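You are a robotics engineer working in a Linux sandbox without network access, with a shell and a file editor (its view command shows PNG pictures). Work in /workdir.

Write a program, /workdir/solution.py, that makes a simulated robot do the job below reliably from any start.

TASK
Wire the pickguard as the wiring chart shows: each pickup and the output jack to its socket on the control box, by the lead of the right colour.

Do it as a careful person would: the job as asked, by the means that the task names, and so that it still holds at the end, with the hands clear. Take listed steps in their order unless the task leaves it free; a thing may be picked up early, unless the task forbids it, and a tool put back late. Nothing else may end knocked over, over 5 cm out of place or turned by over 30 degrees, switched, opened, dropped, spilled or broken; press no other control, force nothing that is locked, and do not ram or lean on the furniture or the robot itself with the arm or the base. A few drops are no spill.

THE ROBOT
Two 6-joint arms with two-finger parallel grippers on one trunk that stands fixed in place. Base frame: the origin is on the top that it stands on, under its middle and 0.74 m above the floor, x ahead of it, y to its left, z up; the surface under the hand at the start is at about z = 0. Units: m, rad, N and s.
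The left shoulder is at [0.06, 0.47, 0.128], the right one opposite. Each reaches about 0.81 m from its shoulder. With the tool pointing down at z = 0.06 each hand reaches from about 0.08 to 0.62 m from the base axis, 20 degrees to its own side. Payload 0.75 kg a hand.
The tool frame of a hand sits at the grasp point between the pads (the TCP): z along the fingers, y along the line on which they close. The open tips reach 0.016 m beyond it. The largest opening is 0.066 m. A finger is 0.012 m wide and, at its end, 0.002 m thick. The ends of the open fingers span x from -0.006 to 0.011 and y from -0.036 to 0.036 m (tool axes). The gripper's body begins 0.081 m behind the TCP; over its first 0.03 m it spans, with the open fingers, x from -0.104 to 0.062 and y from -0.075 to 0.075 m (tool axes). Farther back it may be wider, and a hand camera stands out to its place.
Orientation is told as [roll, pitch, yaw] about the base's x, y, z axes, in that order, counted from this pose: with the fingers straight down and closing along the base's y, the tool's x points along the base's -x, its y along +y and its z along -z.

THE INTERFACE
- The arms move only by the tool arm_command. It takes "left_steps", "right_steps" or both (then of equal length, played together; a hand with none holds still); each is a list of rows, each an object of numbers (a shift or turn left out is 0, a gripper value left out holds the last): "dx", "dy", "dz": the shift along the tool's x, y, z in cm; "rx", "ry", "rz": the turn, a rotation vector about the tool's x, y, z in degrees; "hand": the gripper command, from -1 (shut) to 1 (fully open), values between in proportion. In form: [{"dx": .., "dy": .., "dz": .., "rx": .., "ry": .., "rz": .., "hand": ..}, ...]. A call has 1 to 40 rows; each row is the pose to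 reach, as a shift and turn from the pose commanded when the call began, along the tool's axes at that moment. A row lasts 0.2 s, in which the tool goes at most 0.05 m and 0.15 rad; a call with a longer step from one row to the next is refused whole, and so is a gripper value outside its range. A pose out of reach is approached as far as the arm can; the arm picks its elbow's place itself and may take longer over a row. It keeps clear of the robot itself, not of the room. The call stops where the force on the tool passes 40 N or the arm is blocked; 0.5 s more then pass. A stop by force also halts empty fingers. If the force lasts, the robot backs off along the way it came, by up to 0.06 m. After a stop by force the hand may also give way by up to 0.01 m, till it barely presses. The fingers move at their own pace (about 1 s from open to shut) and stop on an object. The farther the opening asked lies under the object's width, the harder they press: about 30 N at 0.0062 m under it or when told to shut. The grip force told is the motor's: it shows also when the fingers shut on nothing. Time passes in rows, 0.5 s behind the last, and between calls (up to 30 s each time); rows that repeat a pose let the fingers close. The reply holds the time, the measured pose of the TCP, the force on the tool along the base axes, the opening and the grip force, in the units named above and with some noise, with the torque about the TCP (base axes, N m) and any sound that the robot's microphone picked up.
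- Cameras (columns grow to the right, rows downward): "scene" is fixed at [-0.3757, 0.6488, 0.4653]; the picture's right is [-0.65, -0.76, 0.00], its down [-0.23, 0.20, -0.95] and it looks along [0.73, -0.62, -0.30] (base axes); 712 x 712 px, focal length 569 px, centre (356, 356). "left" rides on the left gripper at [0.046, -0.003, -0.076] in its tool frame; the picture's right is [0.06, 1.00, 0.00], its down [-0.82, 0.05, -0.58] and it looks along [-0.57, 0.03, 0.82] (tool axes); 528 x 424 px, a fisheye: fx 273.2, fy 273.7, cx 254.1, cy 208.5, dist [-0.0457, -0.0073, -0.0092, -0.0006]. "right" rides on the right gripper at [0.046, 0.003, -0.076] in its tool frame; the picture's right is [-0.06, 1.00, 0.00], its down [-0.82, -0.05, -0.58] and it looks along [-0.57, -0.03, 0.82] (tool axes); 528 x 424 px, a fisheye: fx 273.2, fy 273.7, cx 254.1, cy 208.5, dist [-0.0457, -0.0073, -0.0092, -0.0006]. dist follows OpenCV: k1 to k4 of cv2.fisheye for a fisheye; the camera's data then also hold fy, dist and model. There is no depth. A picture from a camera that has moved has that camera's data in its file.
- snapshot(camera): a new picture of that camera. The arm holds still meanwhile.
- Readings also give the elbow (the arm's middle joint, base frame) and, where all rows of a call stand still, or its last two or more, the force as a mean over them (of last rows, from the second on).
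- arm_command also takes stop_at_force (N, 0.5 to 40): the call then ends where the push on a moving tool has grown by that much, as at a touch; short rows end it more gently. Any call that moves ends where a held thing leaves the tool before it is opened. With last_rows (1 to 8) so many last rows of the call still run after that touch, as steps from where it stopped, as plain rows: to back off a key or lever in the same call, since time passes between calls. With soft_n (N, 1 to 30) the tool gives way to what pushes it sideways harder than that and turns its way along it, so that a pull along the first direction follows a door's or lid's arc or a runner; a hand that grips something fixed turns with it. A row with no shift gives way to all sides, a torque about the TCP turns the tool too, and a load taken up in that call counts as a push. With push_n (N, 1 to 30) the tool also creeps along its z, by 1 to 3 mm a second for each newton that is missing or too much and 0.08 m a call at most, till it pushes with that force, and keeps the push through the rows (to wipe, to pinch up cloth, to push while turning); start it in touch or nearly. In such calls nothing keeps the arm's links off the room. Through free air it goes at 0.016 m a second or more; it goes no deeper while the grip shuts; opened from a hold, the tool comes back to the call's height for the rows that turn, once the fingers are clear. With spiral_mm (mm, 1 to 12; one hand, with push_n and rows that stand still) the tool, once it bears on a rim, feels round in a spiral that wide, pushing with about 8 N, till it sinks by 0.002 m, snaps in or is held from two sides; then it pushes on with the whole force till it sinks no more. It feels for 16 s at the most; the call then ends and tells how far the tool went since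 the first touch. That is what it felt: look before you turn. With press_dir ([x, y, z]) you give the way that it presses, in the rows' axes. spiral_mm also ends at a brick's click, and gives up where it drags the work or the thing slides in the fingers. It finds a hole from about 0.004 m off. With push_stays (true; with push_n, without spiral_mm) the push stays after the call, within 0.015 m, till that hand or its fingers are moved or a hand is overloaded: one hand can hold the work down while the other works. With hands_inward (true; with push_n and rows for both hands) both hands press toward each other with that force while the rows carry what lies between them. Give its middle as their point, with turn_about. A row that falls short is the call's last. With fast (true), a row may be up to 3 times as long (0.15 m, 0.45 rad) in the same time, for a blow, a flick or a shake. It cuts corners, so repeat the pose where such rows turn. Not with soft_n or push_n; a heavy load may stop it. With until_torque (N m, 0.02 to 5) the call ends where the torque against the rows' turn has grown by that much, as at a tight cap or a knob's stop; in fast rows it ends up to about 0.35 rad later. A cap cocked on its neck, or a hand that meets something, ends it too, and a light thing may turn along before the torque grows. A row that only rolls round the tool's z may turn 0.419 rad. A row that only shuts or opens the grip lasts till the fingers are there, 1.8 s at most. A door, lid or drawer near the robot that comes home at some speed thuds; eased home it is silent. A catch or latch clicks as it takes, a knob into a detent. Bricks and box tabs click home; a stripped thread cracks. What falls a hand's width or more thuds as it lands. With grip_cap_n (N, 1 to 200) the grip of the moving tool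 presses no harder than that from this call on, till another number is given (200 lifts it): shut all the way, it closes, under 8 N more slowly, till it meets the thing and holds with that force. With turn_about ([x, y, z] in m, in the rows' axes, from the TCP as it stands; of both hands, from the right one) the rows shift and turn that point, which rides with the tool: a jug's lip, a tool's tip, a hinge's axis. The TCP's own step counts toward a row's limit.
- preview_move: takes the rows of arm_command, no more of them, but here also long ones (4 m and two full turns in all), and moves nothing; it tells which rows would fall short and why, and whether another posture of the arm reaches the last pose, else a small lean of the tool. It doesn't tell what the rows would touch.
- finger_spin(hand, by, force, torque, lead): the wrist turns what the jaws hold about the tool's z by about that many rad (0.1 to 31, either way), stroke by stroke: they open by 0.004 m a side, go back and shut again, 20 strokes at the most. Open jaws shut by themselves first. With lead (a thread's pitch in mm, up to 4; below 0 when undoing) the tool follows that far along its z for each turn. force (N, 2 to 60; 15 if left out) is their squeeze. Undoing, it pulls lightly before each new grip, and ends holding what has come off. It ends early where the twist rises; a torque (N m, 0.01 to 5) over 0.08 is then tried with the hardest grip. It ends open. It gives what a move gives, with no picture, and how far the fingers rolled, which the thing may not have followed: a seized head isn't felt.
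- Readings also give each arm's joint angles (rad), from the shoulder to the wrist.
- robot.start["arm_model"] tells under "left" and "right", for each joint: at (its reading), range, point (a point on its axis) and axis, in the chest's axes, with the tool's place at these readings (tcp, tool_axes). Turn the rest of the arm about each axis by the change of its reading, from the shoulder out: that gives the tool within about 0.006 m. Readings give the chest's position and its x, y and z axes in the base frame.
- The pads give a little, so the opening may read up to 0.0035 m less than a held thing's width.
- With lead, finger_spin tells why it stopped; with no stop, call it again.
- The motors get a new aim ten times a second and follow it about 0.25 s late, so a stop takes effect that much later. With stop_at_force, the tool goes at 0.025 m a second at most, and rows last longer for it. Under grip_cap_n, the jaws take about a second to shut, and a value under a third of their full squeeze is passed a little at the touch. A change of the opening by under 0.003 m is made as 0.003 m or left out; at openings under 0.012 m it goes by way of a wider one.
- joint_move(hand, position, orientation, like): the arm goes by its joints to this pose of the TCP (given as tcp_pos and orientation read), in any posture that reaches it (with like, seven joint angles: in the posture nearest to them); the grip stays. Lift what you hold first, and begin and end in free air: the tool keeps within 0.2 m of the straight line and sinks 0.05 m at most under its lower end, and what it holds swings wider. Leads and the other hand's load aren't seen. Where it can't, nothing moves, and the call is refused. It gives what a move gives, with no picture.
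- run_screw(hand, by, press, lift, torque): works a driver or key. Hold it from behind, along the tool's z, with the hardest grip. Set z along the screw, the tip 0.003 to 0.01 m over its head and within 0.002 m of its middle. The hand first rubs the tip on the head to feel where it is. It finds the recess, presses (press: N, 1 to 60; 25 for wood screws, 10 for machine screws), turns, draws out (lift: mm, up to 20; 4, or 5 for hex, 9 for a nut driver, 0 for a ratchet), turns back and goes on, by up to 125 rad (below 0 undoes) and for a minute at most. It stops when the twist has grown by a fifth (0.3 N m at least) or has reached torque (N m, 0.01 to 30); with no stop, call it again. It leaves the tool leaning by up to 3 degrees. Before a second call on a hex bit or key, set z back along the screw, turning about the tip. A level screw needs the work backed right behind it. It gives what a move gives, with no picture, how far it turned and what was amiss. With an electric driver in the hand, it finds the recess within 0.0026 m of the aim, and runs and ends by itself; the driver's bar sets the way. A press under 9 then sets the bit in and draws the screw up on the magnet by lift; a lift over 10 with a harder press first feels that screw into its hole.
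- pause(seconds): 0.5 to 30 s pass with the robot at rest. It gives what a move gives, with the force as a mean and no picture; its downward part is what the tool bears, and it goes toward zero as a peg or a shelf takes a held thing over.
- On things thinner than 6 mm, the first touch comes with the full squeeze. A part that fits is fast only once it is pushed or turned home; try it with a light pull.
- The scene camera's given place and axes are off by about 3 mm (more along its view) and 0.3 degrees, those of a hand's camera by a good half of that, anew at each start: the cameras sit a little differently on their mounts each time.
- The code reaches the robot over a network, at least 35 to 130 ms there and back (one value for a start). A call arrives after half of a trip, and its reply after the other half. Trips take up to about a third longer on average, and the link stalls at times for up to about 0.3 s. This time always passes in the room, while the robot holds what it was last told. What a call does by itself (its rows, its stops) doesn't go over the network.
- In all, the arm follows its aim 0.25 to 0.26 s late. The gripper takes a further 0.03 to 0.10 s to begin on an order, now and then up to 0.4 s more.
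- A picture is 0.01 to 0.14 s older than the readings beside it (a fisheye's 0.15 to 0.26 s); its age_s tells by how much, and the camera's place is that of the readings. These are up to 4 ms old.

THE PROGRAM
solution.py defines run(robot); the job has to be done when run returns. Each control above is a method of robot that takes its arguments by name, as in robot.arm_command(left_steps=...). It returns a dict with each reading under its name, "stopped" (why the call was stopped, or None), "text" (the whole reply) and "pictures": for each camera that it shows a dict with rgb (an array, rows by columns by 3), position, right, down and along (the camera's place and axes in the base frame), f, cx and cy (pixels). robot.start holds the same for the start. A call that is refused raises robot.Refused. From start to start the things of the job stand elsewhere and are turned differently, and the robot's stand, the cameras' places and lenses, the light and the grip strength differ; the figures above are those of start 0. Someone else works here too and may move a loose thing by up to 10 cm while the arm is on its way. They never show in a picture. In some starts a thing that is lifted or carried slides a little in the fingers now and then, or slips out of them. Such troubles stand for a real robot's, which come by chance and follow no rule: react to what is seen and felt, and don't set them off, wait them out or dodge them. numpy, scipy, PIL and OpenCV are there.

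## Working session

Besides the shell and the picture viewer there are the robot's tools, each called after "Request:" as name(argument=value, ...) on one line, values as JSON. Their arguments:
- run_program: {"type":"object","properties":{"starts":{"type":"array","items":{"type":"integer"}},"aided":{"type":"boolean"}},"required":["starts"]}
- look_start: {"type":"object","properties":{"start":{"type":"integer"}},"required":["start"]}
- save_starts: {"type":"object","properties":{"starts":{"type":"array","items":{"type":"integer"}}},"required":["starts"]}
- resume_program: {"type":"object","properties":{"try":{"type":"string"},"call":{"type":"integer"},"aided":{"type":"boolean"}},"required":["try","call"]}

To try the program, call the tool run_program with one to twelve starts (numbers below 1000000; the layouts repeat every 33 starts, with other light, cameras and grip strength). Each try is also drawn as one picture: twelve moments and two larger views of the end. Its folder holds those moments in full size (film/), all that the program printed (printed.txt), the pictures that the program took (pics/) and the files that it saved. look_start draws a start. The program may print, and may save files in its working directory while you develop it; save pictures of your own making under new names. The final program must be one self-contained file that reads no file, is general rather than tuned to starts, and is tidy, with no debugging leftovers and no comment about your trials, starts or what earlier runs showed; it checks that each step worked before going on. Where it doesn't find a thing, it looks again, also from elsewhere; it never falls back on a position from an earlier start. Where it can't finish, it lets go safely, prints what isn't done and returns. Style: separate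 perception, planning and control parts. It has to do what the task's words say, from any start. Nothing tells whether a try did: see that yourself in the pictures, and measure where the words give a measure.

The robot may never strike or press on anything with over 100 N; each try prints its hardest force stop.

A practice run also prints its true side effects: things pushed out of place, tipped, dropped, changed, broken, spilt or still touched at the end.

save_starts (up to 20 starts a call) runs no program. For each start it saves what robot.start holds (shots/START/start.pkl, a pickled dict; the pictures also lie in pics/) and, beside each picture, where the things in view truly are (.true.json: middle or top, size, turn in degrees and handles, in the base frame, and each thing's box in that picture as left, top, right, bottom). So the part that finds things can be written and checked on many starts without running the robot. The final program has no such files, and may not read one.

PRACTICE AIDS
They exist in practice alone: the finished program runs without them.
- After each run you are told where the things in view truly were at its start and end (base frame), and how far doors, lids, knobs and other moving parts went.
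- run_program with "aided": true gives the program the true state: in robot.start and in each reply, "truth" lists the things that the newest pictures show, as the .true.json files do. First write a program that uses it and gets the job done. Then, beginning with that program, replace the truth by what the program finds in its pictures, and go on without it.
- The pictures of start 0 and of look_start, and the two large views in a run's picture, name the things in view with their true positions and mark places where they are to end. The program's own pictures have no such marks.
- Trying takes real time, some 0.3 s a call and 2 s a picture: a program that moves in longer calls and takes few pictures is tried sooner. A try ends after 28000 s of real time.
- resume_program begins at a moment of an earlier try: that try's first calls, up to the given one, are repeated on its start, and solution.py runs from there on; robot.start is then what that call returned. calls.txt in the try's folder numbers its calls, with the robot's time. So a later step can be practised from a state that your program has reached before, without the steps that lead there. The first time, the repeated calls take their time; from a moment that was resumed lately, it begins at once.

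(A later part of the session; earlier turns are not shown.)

```bash
cd /workdir && cat src/b_plug.py src/b_qheld.py; cat fl.py pf.py mk2.py lib.py
```

```text
# ============================================================================
# Perception: plugs and leads
# ============================================================================

COLOURS = ("white", "yellow", "blue", "red")
PLUG_RADIUS = 0.005
CORD_RADIUS = 0.0016
BODY_HALF = 0.012       # a plug's place is the middle of its body
BOOT_MIDDLE = -0.0175
PIN_TIP = 0.0255
BOARD_TOP = 0.010
BOARD_LOW, BOARD_HIGH = np.array([-0.074, -0.224]), np.array([0.117, 0.232])
GUARD_OUTLINE = np.vstack([(BAND_INNER + BAND_WIDTH * BAND_INTO)[BAND_INNER[:, 1] < 0.1861][:105, :2],
                           [(0.075, -0.11), (0.075, 0.0), (0.105, 0.14), (0.105, 0.21), (-0.06, 0.216)]])


class Plug:
    """A plug's place and the direction of its pin."""

    def __init__(self, centre, yaw, pitch, score=0.0):
        self.centre, self.yaw, self.pitch, self.score = np.array(centre, float), yaw, pitch, score

    @property
    def axis(self):
        return axis_of(self.yaw, self.pitch)

    def at(self, along):
        return self.centre + np.multiply.outer(along, self.axis)


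def axis_of(yaw, pitch):
    """Direction for a yaw and a pitch; a positive pitch points down."""
    return np.stack([np.cos(yaw) * np.cos(pitch), np.sin(yaw) * np.cos(pitch), -np.sin(pitch) + 0 * yaw], -1)


def ground_height(board, points):
    """Height of what lies under the points: table, board, pickguard or block."""
    local = board.to_local(np.reshape(points, (-1, 3)))
    height = BOARD_TOP * np.all((local[:, :2] > BOARD_LOW) & (local[:, :2] < BOARD_HIGH), axis=1)
    outline = GUARD_OUTLINE.astype(np.float32)
    for i in np.flatnonzero(height):
        if cv2.pointPolygonTest(outline, (float(local[i, 0]), float(local[i, 1])), False) >= 0:
            height[i] = GUARD_TOP
    over = np.all((local[:, None, :2] > BLOCKS[:, :2, 0]) & (local[:, None, :2] < BLOCKS[:, :2, 1]), axis=2)
    return np.maximum(height, (over * BLOCKS[:, 2, 1]).max(1)).reshape(np.shape(points)[:-1])


def colour_maps(rgb):
    """For each lead's colour, how much each pixel looks like it, from 0 to 1."""
    logs = np.log(cv2.GaussianBlur(rgb, (0, 0), 0.6) + 8)
    warm, pale = logs[..., 0] - logs[..., 1], logs[..., 1] - logs[..., 2]
    dimmest = rgb.min(-1)
    usual = cv2.medianBlur(np.minimum(dimmest, 255).astype(np.uint8), 61).astype(np.float32)
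    lit = ramp(rgb.max(-1), 20, 40)
    return {"blue": lit * ramp(-warm - pale, 0.2, 0.6),
            "red": lit * ramp(warm - pale, 0.15, 0.55) * ramp(warm, 0.2, 0.5),
            "yellow": lit * ramp(pale - 2 * warm, 0.12, 0.34) * ramp(warm, -0.25, -0.1) * ramp(pale, 0.15, 0.3),
            "white": (ramp(np.log((dimmest + 8) / (usual + 8)), 0.05, 0.19)
                      * ramp(-np.hypot(warm, pale), -0.22, -0.12) * ramp(dimmest, 70, 100))}


def bright_lines(rgb):
    """How much each pixel is part of something narrow and bright, unlike the light beside a shadow; from 0 to 1."""
    logs = np.log(cv2.GaussianBlur(rgb.min(-1), (0, 0), 1.2) + 8)
    return ramp(cv2.morphologyEx(logs, cv2.MORPH_TOPHAT, cv2.getStructuringElement(cv2.MORPH_ELLIPSE, (27, 27))),
                0.12, 0.22)


def board_whites(view, board):
    """Mask of the board's own white parts: border, labels and sockets."""
    mask, camera = np.zeros(view.free.shape, np.uint8), view.camera
    inner, into = BAND_INNER, BAND_INTO
    for a, b in zip(inner - 0.002 * into, inner + (BAND_WIDTH + 0.002) * into):
        ends = camera.project(board.to_base([a, b]))
        thickness = 1 + int(0.003 * view.hand.focal[0] / np.linalg.norm(board.to_base(a) - camera.position))
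        cv2.line(mask, *ends.round().astype(int).tolist(), 1, thickness)
    for low, high, z in (((-0.058, 0.037), (-0.042, 0.218), GUARD_TOP), ((-0.062, -0.212), (-0.040, -0.172), BOARD_TOP),
                         ((-0.004, -0.125), (0.11, 0.222), GUARD_TOP), ((0.0, -0.21), (0.07, 0.18), 0.05)):
        corners = np.array([(*low, z), (low[0], high[1], z), (*high, z), (high[0], low[1], z), (*low, z)])
        cv2.fillPoly(mask, [camera.project(board.to_base(subdivided(corners, 0.01))).round().astype(np.int32)], 1)
    return mask > 0


class Sighting:
    """What one view shows of the loose plugs of one colour."""

    def __init__(self, view, colour, board=None, seated=()):
        self.camera, rgb, known = view.camera, view.balanced(), view.free > 0
        maps = colour_maps(rgb)
        if board is not None:
            whites = board_whites(view, board)
            maps["white"] *= ~whites
            known &= ~whites | (colour != "white")
        covered = np.zeros(known.shape, np.uint8)
        for plug in seated:
            thickness = int(0.013 * view.hand.focal[0] / np.linalg.norm(plug.centre - self.camera.position)) + 2
            cv2.line(covered, *self.camera.project(plug.at(np.array([-0.018, 0.012]))).round().astype(int).tolist(),
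                     1, thickness)
        self.known = (known & (covered == 0)).astype(np.float32)
        self.signal = ((maps[colour] - 0.5) * self.known).astype(np.float32)
        maps["white"] *= bright_lines(rgb)
        self.own_lead = maps.pop(colour).astype(np.float32)
        self.other_leads = np.max(list(maps.values()), 0).astype(np.float32)

    def scores(self, centres, axes, margin):
        """How well the outlines of plugs at these places fit: 1 at best, 0 where nothing is seen."""
        along, across, towards, weight = outline_probes(margin).T
        sight = unit(centres - self.camera.position)
        side = unit(np.cross(axes, sight))
        rim = np.cross(side, axes) * -np.sign((axes * sight).sum(-1, keepdims=True))
        points = (centres[:, None] + along[:, None] * axes[:, None] + across[:, None] * side[:, None]
                  + towards[:, None] * rim[:, None])
        return sample(self.signal, self.camera.project(points)) @ weight * 2 / np.abs(weight).sum()

    def share(self, lead_map, points):
        """The share of the points at which a map shows a lead."""
        return sample(lead_map, self.camera.project(points)).mean()


def outline_probes(margin):
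    """Points just inside (weight above 0) and just outside a plug's outline: along, across, towards the eye, weight."""
    probes = []
    sides = [(s, 0.0051, 1) for s in np.linspace(-0.009, 0.009, 7)]
    sides += [(-0.0145, 0.0037, 1.5), (-0.017, 0.0033, 1.5), (-0.0195, 0.0028, 1.5)]
    for along, radius, weight in sides:
        for side in (-1, 1):
            probes += [(along, side * (radius - margin), 0, weight), (along, side * (radius + margin), 0, -weight)]
    for angle in np.radians([40, 55, 125, 140]):
        for sign in (-1, 1):
            probes.append((BODY_HALF - 1.2 * sign * margin, 0.0049 * np.cos(angle), 0.0049 * np.sin(angle), 2 * sign))
    probes += [(-0.024, 0, 0, 1.5), (-0.027, 0, 0, 1.5), (0.021, 0, 0, -1.5), (0.031, 0, 0, -1.5)]
    return np.array(probes)


def best_of(score, start, spread, rounds=10, count=250):
    """The parameters near start with the highest score, by ever narrower random search."""
    chance = np.random.default_rng(0)
    mean, shape = np.array(start, float), np.diag(np.square(spread))
    for _ in range(rounds):
        tries = chance.multivariate_normal(mean, shape, count, method="eigh")
        elite = tries[np.argsort(-score(tries))[:count // 8]]
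        mean, shape = elite.mean(0), 0.75 * np.cov(elite.T) + 0.25 * shape
    return mean, score(mean[None])[0]


def find_plugs(sighting, board):
    """The plugs that one view shows, taken to lie level on what is under them; the clearest first."""
    camera = sighting.camera
    thickness = cv2.distanceTransform((sighting.signal > 0).astype(np.uint8), cv2.DIST_L2, 5)
    rows, columns = np.nonzero((thickness >= 1.9) & (thickness == cv2.dilate(thickness, np.ones((9, 9)))))
    yaws, found, tried = np.radians(np.arange(0, 360, 12)), [], []
    for i in np.argsort(-thickness[rows, columns])[:120]:
        ray = camera.rays([columns[i], rows[i]])
        if ray[2] > -0.35:
            continue
        for level in (GUARD_TOP, BOARD_TOP, 0.0):
            seed = camera.position + ray * (level + PLUG_RADIUS - camera.position[2]) / ray[2]
            if ground_height(board, seed) >= level:
                break
        size = thickness[rows[i], columns[i]] * np.linalg.norm(seed - camera.position) / camera.hand.focal[0]
        behind = board.to_local(seed)[0] > 0.1 and BOARD_LOW[1] < board.to_local(seed)[1] < BOARD_HIGH[1]
        if behind or not 0.0028 < size < 0.009 or any(np.linalg.norm(seed - other) < 0.006 for other in tried):
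            continue
        tried.append(seed)
        axes = np.repeat(axis_of(yaws, 0.0), 7, 0)
        centres = seed + axes * np.tile(np.linspace(-0.009, 0.009, 7), len(yaws))[:, None]
        scores = sighting.scores(centres, axes, 0.0018)
        if scores.max() > 0.4:
            best = scores.argmax()
            x, score = best_of(lambda x: sighting.scores(np.c_[x[:, :2], np.full(len(x), seed[2])],
                                                         axis_of(x[:, 2], 0.0), 0.0013),
                               np.r_[centres[best, :2], yaws[best // 7]], [0.002, 0.002, 0.1], 5, 80)
            found.append(Plug(np.r_[x[:2], seed[2]], x[2], 0.0, score))
    return distinct([plug for plug in found if plug.score > 0.5])


def distinct(plugs):
    """The plugs without repeats, the clearest first."""
    kept = []
    for plug in sorted(plugs, key=lambda plug: -plug.score):
        if all(np.linalg.norm((plug.centre - other.centre)[:2]) > 0.012 for other in kept):
            kept.append(plug)
    return kept


def nearest(plugs, place, radius):
    """The plugs within a radius of a place, the nearest first."""
    def distance(plug):
        return np.linalg.norm(plug.centre - place)

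    return sorted((plug for plug in plugs if distance(plug) < radius), key=distance)


def fit_plug(sightings, guess):
    """The plug near guess that fits several views; its score is that of the worst of them."""
    def scores(x, margin):
        return np.array([sighting.scores(x[:, :3], axis_of(x[:, 3], x[:, 4]), margin) for sighting in sightings])

    x = np.r_[guess.centre, guess.yaw, guess.pitch]
    free = np.array([1, 1, len(sightings) > 1, 1, len(sightings) > 1])
    for margin, spread in ((0.0018, [0.003, 0.003, 0.004, 0.1, 0.15]), (0.0007, [0.001, 0.001, 0.0015, 0.03, 0.06])):
        x, _ = best_of(lambda x: scores(x, margin).mean(0), x, free * spread)
    #D if 'SPY' in globals(): note('  views', scores(x[None], 0.0013).ravel())
    return Plug(x[:3], x[3], x[4], (scores(x[None], 0.0013).min() + scores(x[None], 0.0013).mean()) / 2)


def settled(plug, board):
    """The plug laid exactly level on what is under it, if that is how it seems to lie; else the plug as it is."""
    rear, front = ground_height(board, plug.at(np.array([-BODY_HALF, BODY_HALF])))
    tilted = abs(plug.pitch) > (0.12 if plug.score > 0.85 else 0.35)
    if rear != front or tilted or not -0.003 < plug.centre[2] - PLUG_RADIUS - rear < 0.0042:
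        return plug
    return Plug(np.r_[plug.centre[:2], rear + PLUG_RADIUS], plug.yaw, 0.0, plug.score)


def find_cords(sighting, board):
    """Straight stretches of a lead's cord that lie on the bare table, each given as a plug lying there."""
    camera = sighting.camera
    thickness = cv2.distanceTransform((sighting.signal > 0).astype(np.uint8), cv2.DIST_L2, 5)
    rows, columns = np.nonzero((thickness > 0) & (thickness == cv2.dilate(thickness, np.ones((3, 3)))))
    rays = camera.rays(np.c_[columns, rows])
    rays = rays[rays[:, 2] < -0.55]
    seeds = camera.position + rays * (CORD_RADIUS - camera.position[2]) / rays[:, 2:]
    yaws = np.radians(np.arange(0, 180, 7.5))
    along = axis_of(yaws, 0.0)[:, None] * np.linspace(-0.012, 0.012, 9)[:, None]
    across = np.cross(UP, axis_of(yaws, 0.0))[:, None] * 0.0055
    found = []
    for seed in seeds[ground_height(board, seeds) == 0]:
        on, left, right = (sample(sighting.signal, camera.project(seed + along + side * across)).mean(1)
                           for side in (0, 1, -1))
        scores = on - np.maximum(left, right)
        found.append(Plug(np.r_[seed[:2], PLUG_RADIUS], yaws[scores.argmax()], 0.0, scores.max()))
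    return distinct([cord for cord in found if cord.score > 0.7])


def plug_in_socket(board, socket):
    return Plug(board.socket(socket) - BODY_HALF * board.axes[:, 0], board.pose[2], 0.0)


def measure_gap(view, colour, board, socket):
    """How clearly a view shows a plug of the colour in a socket (up to 1), and how far that plug is from home."""
    sighting, home = Sighting(view, colour), plug_in_socket(board, socket)

    def scores(x, margin):
        centres = home.centre + np.c_[-x[:, 0], x[:, 1], 0 * x[:, 0]] @ board.axes.T
        return sighting.scores(centres, axis_of(home.yaw + x[:, 2], 0.0), margin)

    gaps = np.arange(-0.002, 0.012, 0.0005)
    start = gaps[scores(np.c_[gaps, 0 * gaps, 0 * gaps], 0.0013).argmax()]
    x, _ = best_of(lambda x: scores(x, 0.0008), [start, 0, 0], [0.001, 0.0006, 0.02], 6, 120)
    #D note('gap', socket, x * 1000, scores(x[None], 0.0013))
    return scores(x[None], 0.0013)[0] * (abs(x[1]) < 0.003 and x[0] < 0.0085), x[0]


def cord_at_socket(view, colour, board, socket):
    """How clearly a view shows another lead's cord along a socket's face, on both sides of its plug; up to 1."""
    sighting = Sighting(view, colour, board)
    beside = level_grid((-0.006, 0.0065), (0.0001, 0.009), SOCKET_HEIGHT - 0.003, 0.001)
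    sides = board.to_base(np.array([beside, beside * [1, -1, 1]]) + [0, SOCKETS[socket], 0])
    return sample(sighting.other_leads, sighting.camera.project(sides)).max(1).mean(1).min()


def is_plugged_in(plug, board, sockets):
    """Whether a plug that was taken to lie on the pickguard is rather in one of the sockets."""
    x, y, _ = board.to_local(plug.centre)
    return (-0.021 < x < 0 and abs(wrap(plug.yaw - board.pose[2])) < 0.3
            and any(abs(y - SOCKETS[socket]) < 0.012 for socket in sockets))


# ============================================================================
# Perception: the plug between the fingers
# ============================================================================

HEIGHT_NOISE = 0.0006       # of a held plug's height, as one picture tells it


def pin_probes(margin):
    """Points inside (weight above 0) and outside the pin's outline in the picture: along, across, upward, weight."""
    probes = [(0.0275 - 1.3 * margin, 0, 0, 5), (0.0275 + 1.3 * margin, 0, 0, -5)]
    for along, side in itertools.product((0.020, 0.0225, 0.025), (-1, 1)):
        probes += [(along, side * (0.0016 - margin), 0, 1), (along, side * (0.0016 + margin), 0, -1)]
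    return np.array(probes)


def boot_probes(margin):
    """The same for the boot and the body's shoulder."""
    probes = []
    for side in (-1, 1):
        for along, radius in ((-0.015, 0.0035), (-0.017, 0.0031), (-0.019, 0.0028)):
            probes += [(along, side * (radius - margin), 0, 1), (along, side * (radius + margin), 0, -1)]
        for along, across, upward in ((-0.0212, 0.0021, -0.0012), (-0.0112, 0.0046, -0.002)):
            probes += [(along + margin, side * across, upward, 2), (along - margin, side * across, upward, -2)]
    return np.array(probes)


def find_held(view, colour, expected):
    """The held plug in the hand frame, from a view with its pin over the board; the expected one if that is unclear."""
    camera, rgb = view.hand.camera_on_tool().carried(np.zeros(3), TOOL_DOWN), view.balanced()
    logs = np.log(cv2.GaussianBlur(rgb, (0, 0), 0.8) + 8)
    warmth = logs[..., 0] - logs[..., 2]
    ahead = sample(warmth, camera.project(level_grid((0.028, -0.004), (0.036, 0.004), expected.centre[2], 0.001)))
    metal, coloured = ramp(1 - warmth / max(np.percentile(ahead, 75), 0.2), 0, 0.7), colour_maps(rgb)[colour]
    frame, spread = hand_axes((0, expected.pitch, 0)).T, np.array([0.004, 0.001, 0.0025])

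    def fits(shifts, margin):
        return np.array([sample(signal, camera.project(expected.centre + shifts[:, None] + probes[:, :3] @ frame))
                         @ probes[:, 3] * 2 / np.abs(probes[:, 3]).sum()
                         for signal, probes in ((metal, pin_probes(margin)), (coloured, boot_probes(margin)))])

    shift = np.zeros(3)
    for margin, width, count in ((0.0013, 1.2, 600), (0.0006, 0.3, 200)):
        shift, _ = best_of(lambda x: fits(x, margin).mean(0) - 0.012 * ((x / spread) ** 2).sum(1),
                           shift, width * spread, 6, count)
    pin, boot = fits(shift[None], 0.001)[:, 0]
    if pin < 0.6 or boot < 0.5:
        return expected
    shift[2] -= np.clip(shift[2], -HEIGHT_NOISE, HEIGHT_NOISE)
    return Plug(expected.centre + shift, 0.0, expected.pitch, min(pin, boot))


def as_tilted(held, expected):
    """The held plug with its pin's tip kept, but the tip's odd height put down to a tilt: one view can't tell which."""
    pitch = held.pitch + np.clip((expected.centre[2] - held.centre[2]) / PIN_TIP, -0.2, 0.2)
    return Plug(held.at(PIN_TIP) - PIN_TIP * axis_of(0.0, pitch), 0.0, pitch, held.score)
# views of a final-build run, rebuilt from its pictures
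from lib import *
import json,re
def fload(run,lo=0,hi=10**9,survey=95):
    st=int(run.split('start')[1]); S=pickle.load(open(f'shots/{st}/start.pkl','rb')); H={k:Hand(S,k) for k in ('right','left')}; V=[]
    for f in sorted(glob.glob(f'runs/{run}/pics/*t.png'),key=lambda f:int(re.search(r'pics/(\d+)_',f)[1])):
        n=int(re.search(r'pics/(\d+)_',f)[1]); s=f[:-4].split('_')[-1]
        if n==0 or not (n<survey or lo<=n<=hi): continue
        P=json.load(open(f[:-3]+'json')); P['rgb']=cv2.imread(f)[...,::-1]
        h=H[s]; axes=h.given_axes(P)@h.mount_axes.T; pos=np.array(P['position'])-axes@h.mount; d=bearing(h,pos)[0]
        yaw=Rotation.from_matrix(axes@TOOL_DOWN).as_euler('xyz')[2]; seed=h.chain.rest.copy(); sg=np.sign(h.chain.axes[0,2]); seed[0]=sg*d; seed[5]=seed[0]-sg*(d+wrap(yaw-d))
        v=View(h,P,seed,0.066); v.n=n; V.append(v)
    sv=Survey(list(H.values()),(*BOARD_SEARCH[0][:2],0.0))
    for side in H:
        for v in V:
            if v.n<survey and v.hand.side==side: sv.add(v)
        c=sv.refine(); sv.balance(H[side])
    print(np.array(c),sv.board.pose,[h.gains for h in H.values()])
    return H,V,sv
import sys,glob,re,cv2,numpy as np
# pf run cols n... : pictures of a final-build run, nearest to the numbers
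run=sys.argv[1]; F={int(re.search(r'pics/(\d+)_',f)[1]):f for f in glob.glob(f'runs/{run}/pics/*t.png')}
ims=[]
for n in sys.argv[3:]:
    k=min(F,key=lambda k:abs(k-int(n))); im=cv2.imread(F[k]); im=(255*(im/255.)**.85).astype(np.uint8)[:380,14:514].copy(); cv2.putText(im,F[k].split('/')[-1][:-4],(4,22),0,.7,(255,0,255),2); ims.append(im)
c=int(sys.argv[2]); ims+=[0*ims[0]]*(-len(ims)%c); cv2.imwrite('v/m.png',np.vstack([np.hstack(ims[i:i+c]) for i in range(0,len(ims),c)]))
# resume experiment for runs of a final build: embeds shots/START/start.pkl and surveys anew
import sys,pickle,base64,subprocess,zlib
st,exp=sys.argv[1:3]
S=dict(pickle.load(open(f'/workdir/shots/{st}/start.pkl','rb'))); S.pop('truth',None)
S['pictures']={k:{a:b for a,b in v.items() if a!='rgb'} for k,v in S['pictures'].items()}
blob=base64.b64encode(zlib.compress(pickle.dumps(S))).decode()
code=f'''
import base64,zlib
def resumed(robot):
    S=_pk.loads(zlib.decompress(base64.b64decode({blob!r})))
    robot=spy(robot); now=robot.pause(seconds=0.5); robot.start=S; robot.log[0]=('start',{{}},S)
    job=Job(robot)
    for k,a in job.arms.items(): a.read(now); a.aim=a.q.copy()
    job.locate_board(); keep(job)
    return job
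'''+open(exp).read()
subprocess.run(['python3','/workdir/build.py','dev',code]+sys.argv[3:],check=True)
import pickle,glob,sys,time,os
SRC=os.environ.get('SRC','src')
for f in ("a_geom","b_view","b_board","b_plug","b_qheld","c_plan"):
    if os.path.exists(f'/workdir/{SRC}/{f}.py'): exec(open(f'/workdir/{SRC}/{f}.py').read())
np.set_printoptions(precision=2,suppress=True,linewidth=200)
def dots(im,pts,col,k=2,r=1.1):
    for p in np.reshape(pts,(-1,2)): cv2.circle(im,tuple((((p+.5)*k-.5)*16).clip(-9e4,9e4).astype(int).tolist()),int(16*r),col,-1,cv2.LINE_AA,4)
def big(v,k=2): return cv2.resize(v.rgb,None,fx=k,fy=k,interpolation=cv2.INTER_CUBIC).clip(0,255).astype(np.uint8)
def save(ims,cols=2,name='v/m.png'):
    h=max(i.shape[0] for i in ims); w=max(i.shape[1] for i in ims); ims=[np.pad(i,((0,h-i.shape[0]),(0,w-i.shape[1]),(0,0))) for i in ims]
    ims+=[0*ims[0]]*(-len(ims)%cols); cv2.imwrite('/workdir/'+name,np.vstack([np.hstack(ims[i:i+cols]) for i in range(0,len(ims),cols)])[...,::-1])
def load(run):
    L=pickle.load(open(f'/workdir/runs/{run}/log.pkl','rb')); S=L[0][2]; H={k:Hand(S,k) for k in ('right','left')}; last=S; V=[]
    for i,(n,k,r) in enumerate(L):
        if 'right_tcp_pos' in r: last=r
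        if n=='snapshot' and k['camera'] in H:
            s=k['camera']; v=View(H[s],r['pictures'][s],np.array(last[s+'_joint angles'])[MOVING_JOINTS],last[s+'_gripper_width']); v.n=i; v.truth=r.get('truth'); v.width=last[s+'_gripper_width']; V.append(v)
    b=None
    if os.path.exists(f'/workdir/runs/{run}/cal.pkl'):
        p,e=pickle.load(open(f'/workdir/runs/{run}/cal.pkl','rb')); b=Board(p)
        for k in H: H[k].errors=e[k]
        if hasattr(Survey,'balance'):
            sv=Survey([],p); sv.views=[(v,0) for v in V[:18]]
            for k in H: sv.balance(H[k])
    return L,H,V,b
```

```bash
cd /workdir && ls runs/051_start411 runs/051_start411/pics | head -200 | tr '\n' ' '; ls runs/051_start411/pics | grep png | sort -n | tr '\n' ' '; python3 pf.py 051_start411 3 480 520 560 580 600 623 628 635 645
```

```text
runs/051_start411: calls.txt film film.png pics printed.txt solution.py  runs/051_start411/pics: 000_left.json 000_left.png 000_right.json 000_right.png 000_scene.json 000_scene.png 006_right.json 006_right.png 011_right.json 011_right.png 016_right.json 016_right.png 020_right.json 020_right.png 025_right.json 025_right.png 029_right.json 029_right.png 034_right.json 034_right.png 039_right.json 039_right.png 043_right.json 043_right.png 048_right.json 048_right.png 053_right.json 053_right.png 061_left.json 061_left.png 066_left.json 066_left.png 071_left.json 071_left.png 075_left.json 075_left.png 080_left.json 080_left.png 085_left.json 085_left.png 090_left.json 090_left.png 098_right.json 098_right.png 1000_right.json 1000_right.png 1004_right.json 1004_right.png 1009_right.json 1009_right.png 1013_right.json 1013_right.png 1017_right.json 1017_right.png 1021_right.json 1021_right.png 1026_right.json 1026_right.png 1031_right.json 1031_right.png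 1035_right.json 1035_right.png 1039_right.json 1039_right.png 1043_right.json 1043_right.png 1047_right.json 1047_right.png 104_right.json 104_right.png 1051_right.json 1051_right.png 1057_left.json 1057_left.png 1061_left.json 1061_left.png 1067_right.json 1067_right.png 1073_left.json 1073_left.png 1077_left.json 1077_left.png 1085_right.json 1085_right.png 1089_right.json 1089_right.png 108_right.json 108_right.png 1093_right.json 1093_right.png 1098_right.json 1098_right.png 1102_right.json 1102_right.png 1106_right.json 1106_right.png 1110_right.json 1110_right.png 1114_right.json 1114_right.png 1118_right.json 1118_right.png 1122_right.json 1122_right.png 1129_left.json 1129_left.png 1133_left.json 1133_left.png 1137_left.json 1137_left.png 113_right.json 113_right.png 1181_right.json 1181_right.png 1186_right.json 1186_right.png 1190_right.json 1190_right.png 1194_right.json 1194_right.png 1216_right.json 1216_right.png 1246_right.json 1246_right.png 1250_right.json 1250_right.png 1255_right.json 1255_right.png 1259_right.json 1259_right.png 1264_right.json 1264_right.png 1288_right.json 1288_right.png 1317_right.json 1317_right.png 1321_right.json 1321_right.png 1325_right.json 1325_right.png 1329_right.json 1329_right.png 1334_right.json 1334_right.png 1338_right.json 1338_right.png 1342_right.json 1342_right.png 1346_right.json 1346_right.png 1351_right.json 1351_right.png 1355_right.json 1355_right.png 1363_right.json 1363_right.png 1367_right.json 1367_right.png 1371_right.json 1371_right.png 1397_right.json 1397_right.png 139_right.json 139_right.png 1402_right.json 1402_right.png 1406_right.json 1406_right.png 1410_right.json 1410_right.png 1415_right.json 1415_right.png 1420_right.json 1420_right.png 1424_right.json 1424_right.png 1428_right.json 1428_right.png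 1432_right.json 1432_right.png 1436_right.json 1436_right.png 1440_right.json 1440_right.png 1444_right.json 1444_right.png 1448_right.json 1448_right.png 1452_right.json 1452_right.png 1457_right.json 000_left.png 000_right.png 000_scene.png 006_right.png 011_right.png 016_right.png 020_right.png 025_right.png 029_right.png 034_right.png 039_right.png 043_right.png 048_right.png 053_right.png 061_left.png 066_left.png 071_left.png 075_left.png 080_left.png 085_left.png 090_left.png 098_right.png 104_right.png 108_right.png 113_right.png 139_right.png 170_right.png 174_right.png 181_right.png 185_right.png 189_right.png 215_right.png 256_right.png 260_right.png 265_right.png 270_right.png 274_right.png 296_right.png 318_right.png 347_right.png 351_right.png 357_right.png 361_right.png 365_right.png 389_right.png 420_right.png 424_right.png 428_right.png 432_right.png 439_right.png 443_right.png 447_right.png 472_right.png 504_right.png 508_right.png 512_right.png 517_right.png 522_right.png 528_right.png 532_right.png 536_right.png 569_right.png 574_right.png 578_right.png 583_right.png 587_right.png 591_right.png 619_right.png 623_right.png 628_right.png 632_right.png 637_right.png 641_right.png 645_right.png 649_right.png 653_right.png 657_right.png 661_right.png 667_right.png 672_right.png 676_right.png 680_right.png 684_right.png 688_right.png 692_right.png 696_right.png 700_right.png 705_right.png 710_right.png 715_right.png 719_right.png 723_right.png 727_right.png 731_right.png 735_right.png 740_right.png 744_right.png 748_right.png 753_right.png 757_right.png 761_right.png 765_right.png 771_right.png 775_right.png 779_right.png 783_right.png 787_right.png 791_right.png 795_right.png 801_left.png 805_left.png 812_right.png 818_left.png 822_left.png 829_right.png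 833_right.png 837_right.png 842_right.png 846_right.png 850_right.png 855_right.png 859_right.png 863_right.png 867_right.png 871_right.png 875_right.png 880_right.png 885_right.png 889_right.png 894_right.png 898_right.png 902_right.png 906_right.png 910_right.png 914_right.png 918_right.png 923_right.png 928_right.png 932_right.png 936_right.png 941_right.png 945_right.png 949_right.png 953_right.png 957_right.png 961_right.png 966_right.png 971_right.png 975_right.png 979_right.png 984_right.png 988_right.png 992_right.png 996_right.png 1000_right.png 1004_right.png 1009_right.png 1013_right.png 1017_right.png 1021_right.png 1026_right.png 1031_right.png 1035_right.png 1039_right.png 1043_right.png 1047_right.png 1051_right.png 1057_left.png 1061_left.png 1067_right.png 1073_left.png 1077_left.png 1085_right.png 1089_right.png 1093_right.png 1098_right.png 1102_right.png 1106_right.png 1110_right.png 1114_right.png 1118_right.png 1122_right.png 1129_left.png 1133_left.png 1137_left.png 1181_right.png 1186_right.png 1190_right.png 1194_right.png 1216_right.png 1246_right.png 1250_right.png 1255_right.png 1259_right.png 1264_right.png 1288_right.png 1317_right.png 1321_right.png 1325_right.png 1329_right.png 1334_right.png 1338_right.png 1342_right.png 1346_right.png 1351_right.png 1355_right.png 1363_right.png 1367_right.png 1371_right.png 1397_right.png 1402_right.png 1406_right.png 1410_right.png 1415_right.png 1420_right.png 1424_right.png 1428_right.png 1432_right.png 1436_right.png 1440_right.png 1444_right.png 1448_right.png 1452_right.png 1457_right.png 1462_right.png 1466_right.png 1471_right.png 1475_right.png 1479_right.png 1483_right.png 1487_right.png 1491_right.png 1495_right.png 1500_right.png 1505_right.png 1509_right.png 1513_right.png 1517_right.png 1521_right.png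 1525_right.png 1529_right.png 1533_right.png 1537_right.png 1543_right.png 1547_right.png 1551_right.png 1555_right.png 1560_right.png 1564_right.png 1568_right.png 1572_right.png 1576_right.png 1580_right.png 1584_right.png 1590_left.png 1594_left.png 1600_right.png 1606_left.png 1610_left.png 1618_right.png 1622_right.png 1626_right.png 1630_right.png 1634_right.png 1638_right.png 1642_right.png 1646_right.png 1650_right.png 1655_right.png 1660_right.png 1664_right.png 1668_right.png 1672_right.png 1676_right.png 1680_right.png 1684_right.png 1688_right.png 1692_right.png 1698_right.png 1703_right.png 1707_right.png 1711_right.png 1715_right.png 1719_right.png 1723_right.png 1727_right.png 1731_right.png 1735_right.png 1740_right.png 1745_right.png 1749_right.png 1753_right.png 1757_right.png 1761_right.png 1765_right.png 1769_right.png 1773_right.png 1777_right.png 1783_right.png 1787_right.png 1791_right.png 1795_right.png 1800_right.png 1804_right.png 1808_right.png 1812_right.png 1816_right.png 1820_right.png 1824_right.png 1830_left.png 1834_left.png 1840_right.png 1846_left.png 1850_left.png 1857_right.png 1861_right.png 1865_right.png 1870_right.png 1874_right.png 1878_right.png 1882_right.png 1886_right.png 1890_right.png 1895_right.png 1900_right.png 1904_right.png 1908_right.png 1912_right.png 1916_right.png 1920_right.png 1924_right.png 1928_right.png 1932_right.png 1937_right.png 1942_right.png 1946_right.png 1950_right.png 1954_right.png 1958_right.png 1963_right.png 1967_right.png 1971_right.png 1975_right.png 1979_right.png 1983_right.png 1987_right.png 1991_right.png 1996_right.png 2000_right.png 2008_right.png 2012_right.png 2016_right.png 2020_right.png 2024_right.png 2029_right.png 2034_right.png 2038_right.png 2042_right.png 2046_right.png 2050_right.png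 2054_right.png 2058_right.png 2063_right.png 2067_right.png 2072_right.png 2076_right.png 2080_right.png 2084_right.png 2089_right.png 2093_right.png 2097_right.png 2101_right.png 2105_right.png 2109_right.png 2113_right.png 2119_left.png 2123_left.png 2129_right.png 2135_left.png 2139_left.png 2146_right.png 2150_right.png 2154_right.png 2158_right.png 2162_right.png 2167_right.png 2171_right.png 2175_right.png 2179_right.png 2184_right.png 2189_right.png 2193_right.png 2197_right.png 2201_right.png 2205_right.png 2209_right.png 2213_right.png 2217_right.png 2221_right.png 2226_right.png 2231_right.png 2235_right.png 2239_right.png 2243_right.png 2247_right.png 2251_right.png 2255_right.png 2259_right.png 2263_right.png 2268_right.png 2274_right.png 2278_right.png 2282_right.png 2286_right.png 2290_right.png 2294_right.png 2298_right.png 2302_right.png 2306_right.png 2311_right.png 2315_right.png 2319_right.png 2323_right.png 2328_right.png 2332_right.png 2336_right.png 2340_right.png 2344_right.png 2348_right.png 2352_right.png 2358_left.png 2362_left.png 2368_right.png 2374_left.png 2378_left.png 2386_right.png 2390_right.png 2394_right.png 2398_right.png 2402_right.png 2406_right.png 2410_right.png 2414_right.png 2418_right.png 2423_right.png 2428_right.png 2432_right.png 2436_right.png 2440_right.png 2444_right.png 2448_right.png 2452_right.png 2456_right.png 2460_right.png 2465_right.png 2470_right.png 2474_right.png 2478_right.png 2482_right.png 2486_right.png 2490_right.png 2494_right.png 2498_right.png 2502_right.png 2508_right.png 2513_right.png 2517_right.png 2521_right.png 2525_right.png 2529_right.png 2533_right.png 2537_right.png 2541_right.png 2545_right.png 2550_right.png 2554_right.png 2558_right.png 2562_right.png 2567_right.png 2571_right.png 2575_right.png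 2579_right.png 2583_right.png 2587_right.png 2591_right.png 2597_left.png 2601_left.png 2607_right.png 2613_left.png 2617_left.png 2624_right.png 2628_right.png 2633_right.png 2637_right.png 2641_right.png 2645_right.png 2649_right.png 2653_right.png 2657_right.png 2661_right.png 2665_right.png 2669_right.png 2673_right.png 2678_right.png 2682_right.png 2690_right.png 2694_right.png 
```

View /workdir/v/m.png

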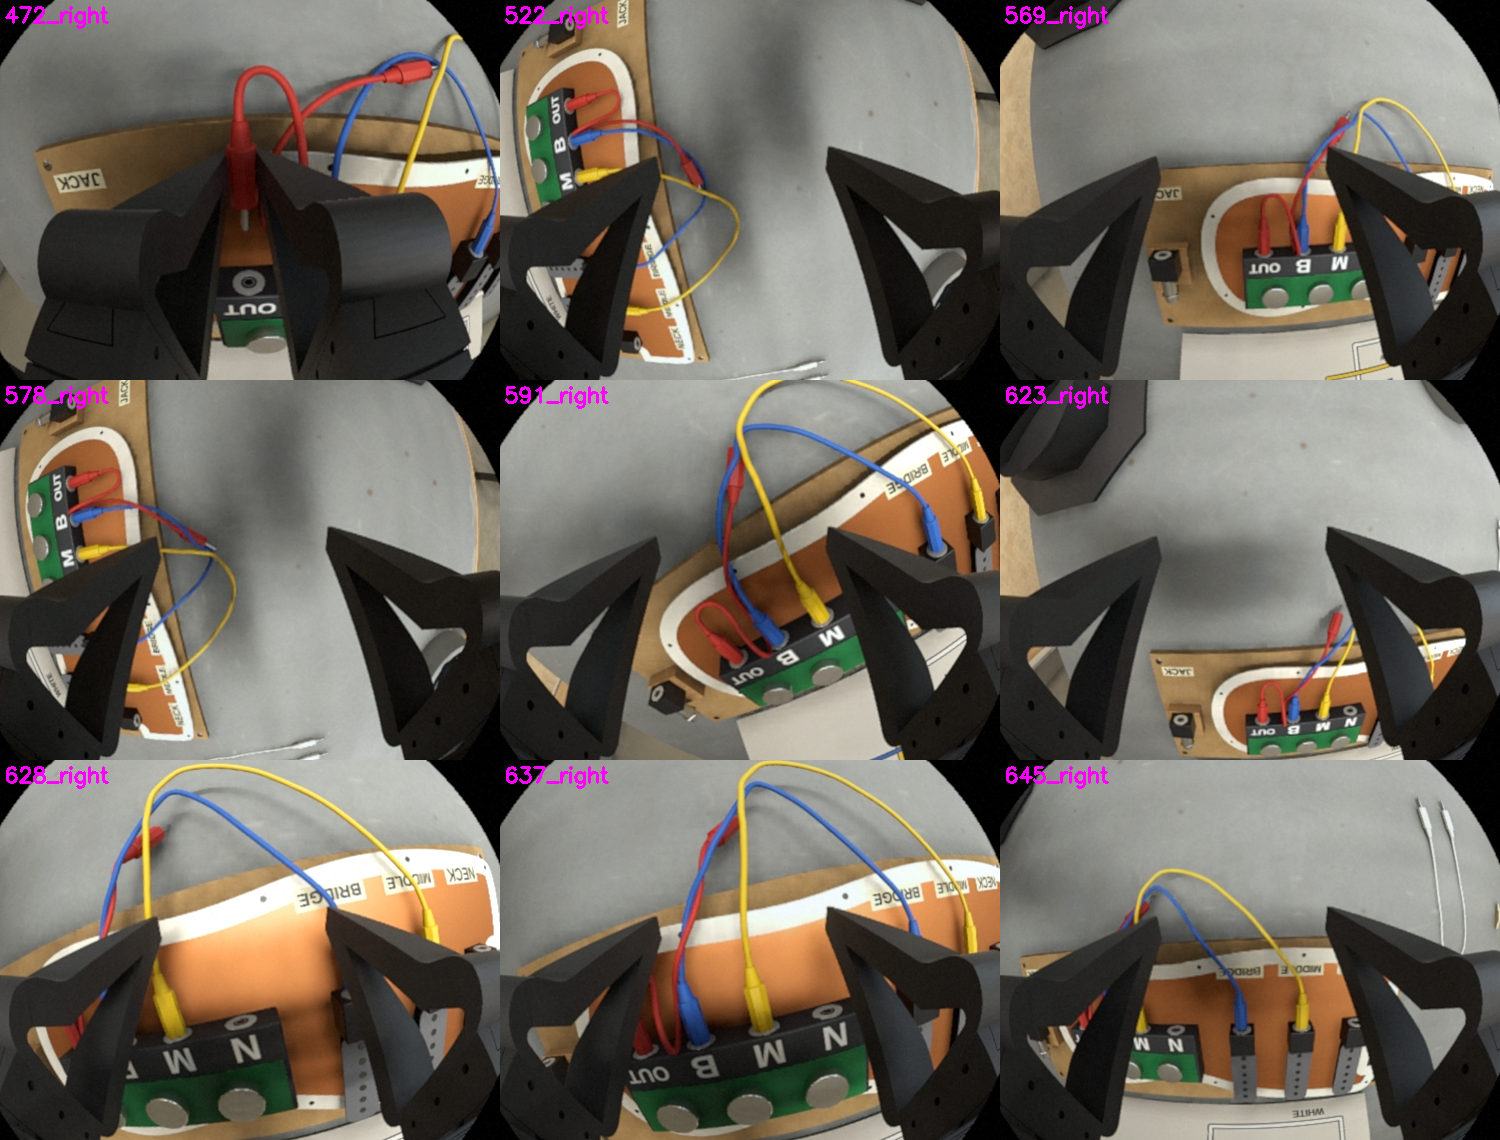

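```bash
cd /workdir && python3 pf.py 051_start411 3 424 432 439 447 504 508 528 536 587; cp v/m.png v/m1.png; python3 pf.py 051_start411 3 1129 1137 1181 1325 1363 1371 1397 1402 2690
```

```text
(no output)
```

View /workdir/v/m1.png

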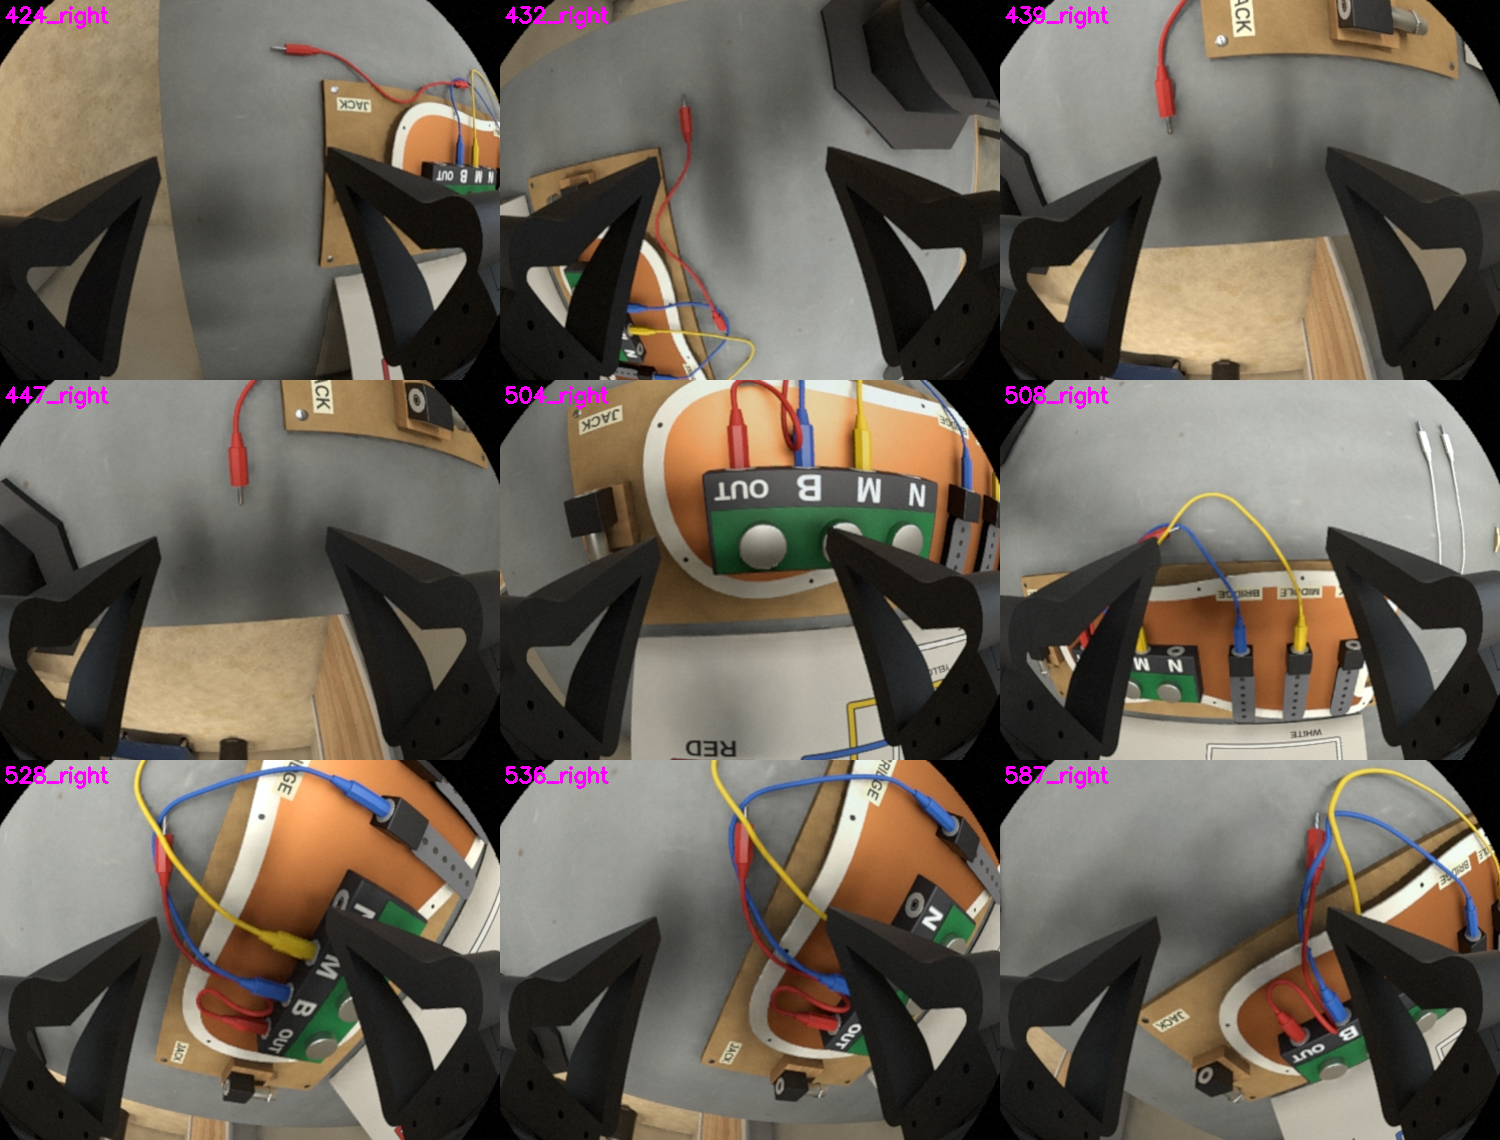

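View /workdir/v/m.png

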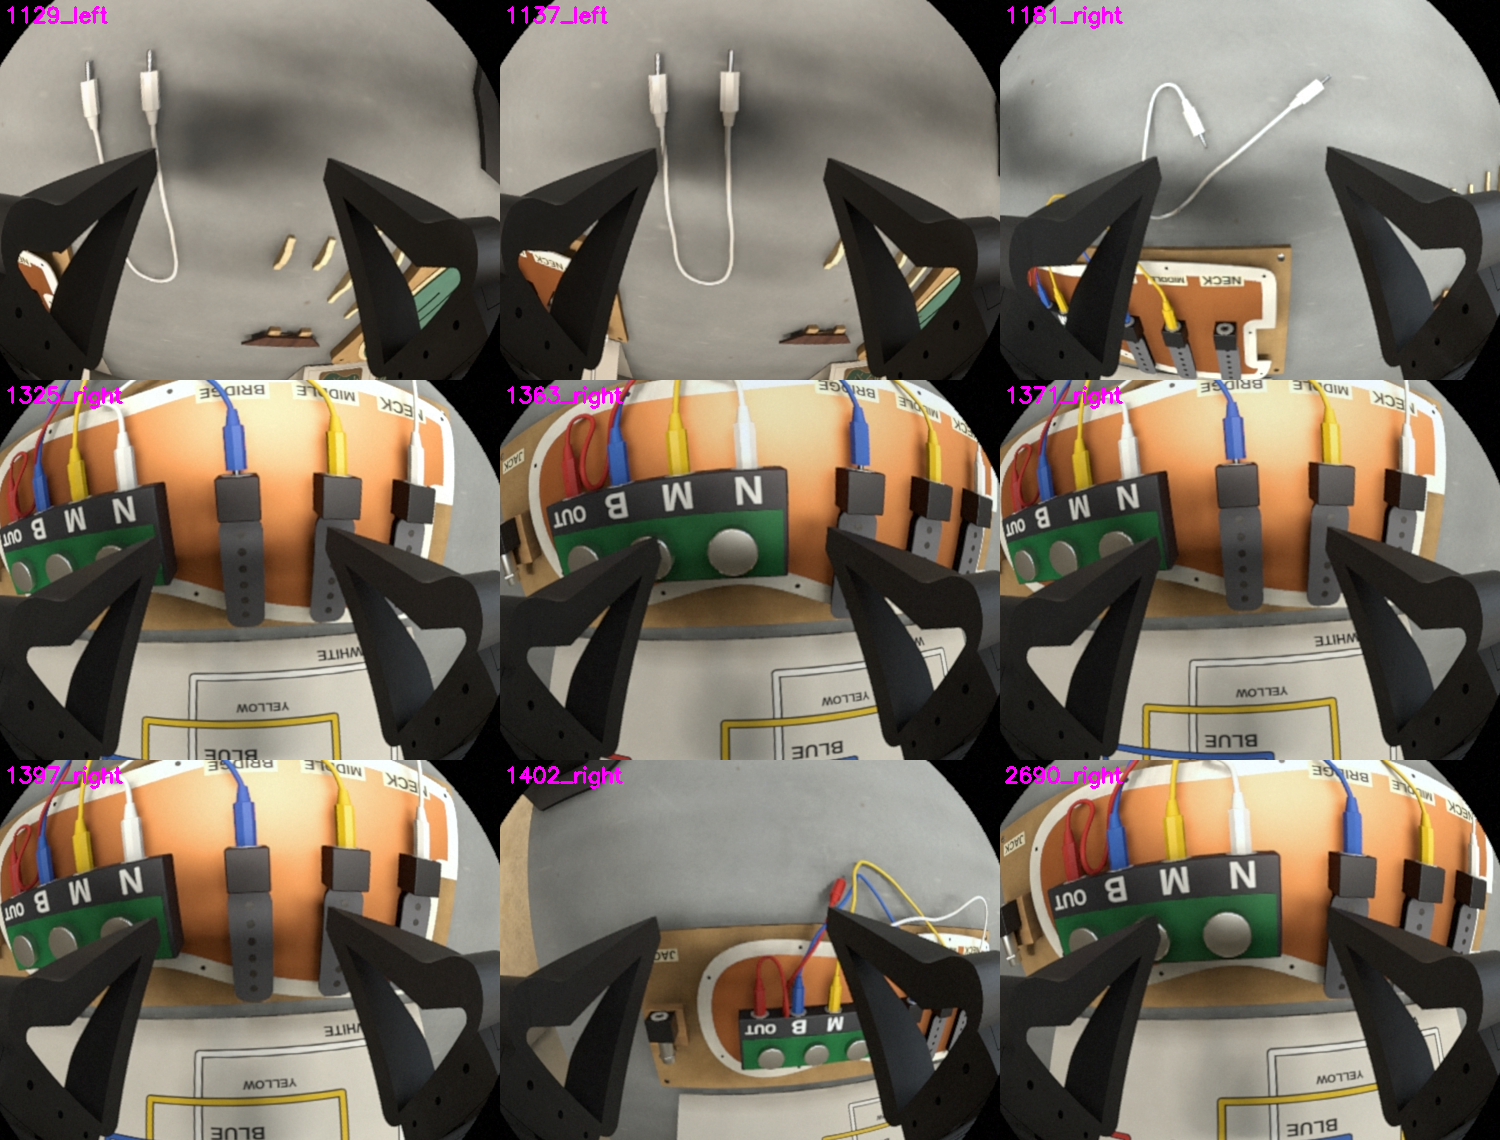

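```bash
cd /workdir && python3 pf.py 051_start411 3 6 20 98 113 139 174 189 215 260; cp v/m.png v/m1.png; python3 pf.py 051_start411 3 265 274 296 318 351 365 389 420 428
```

```text
(no output)
```

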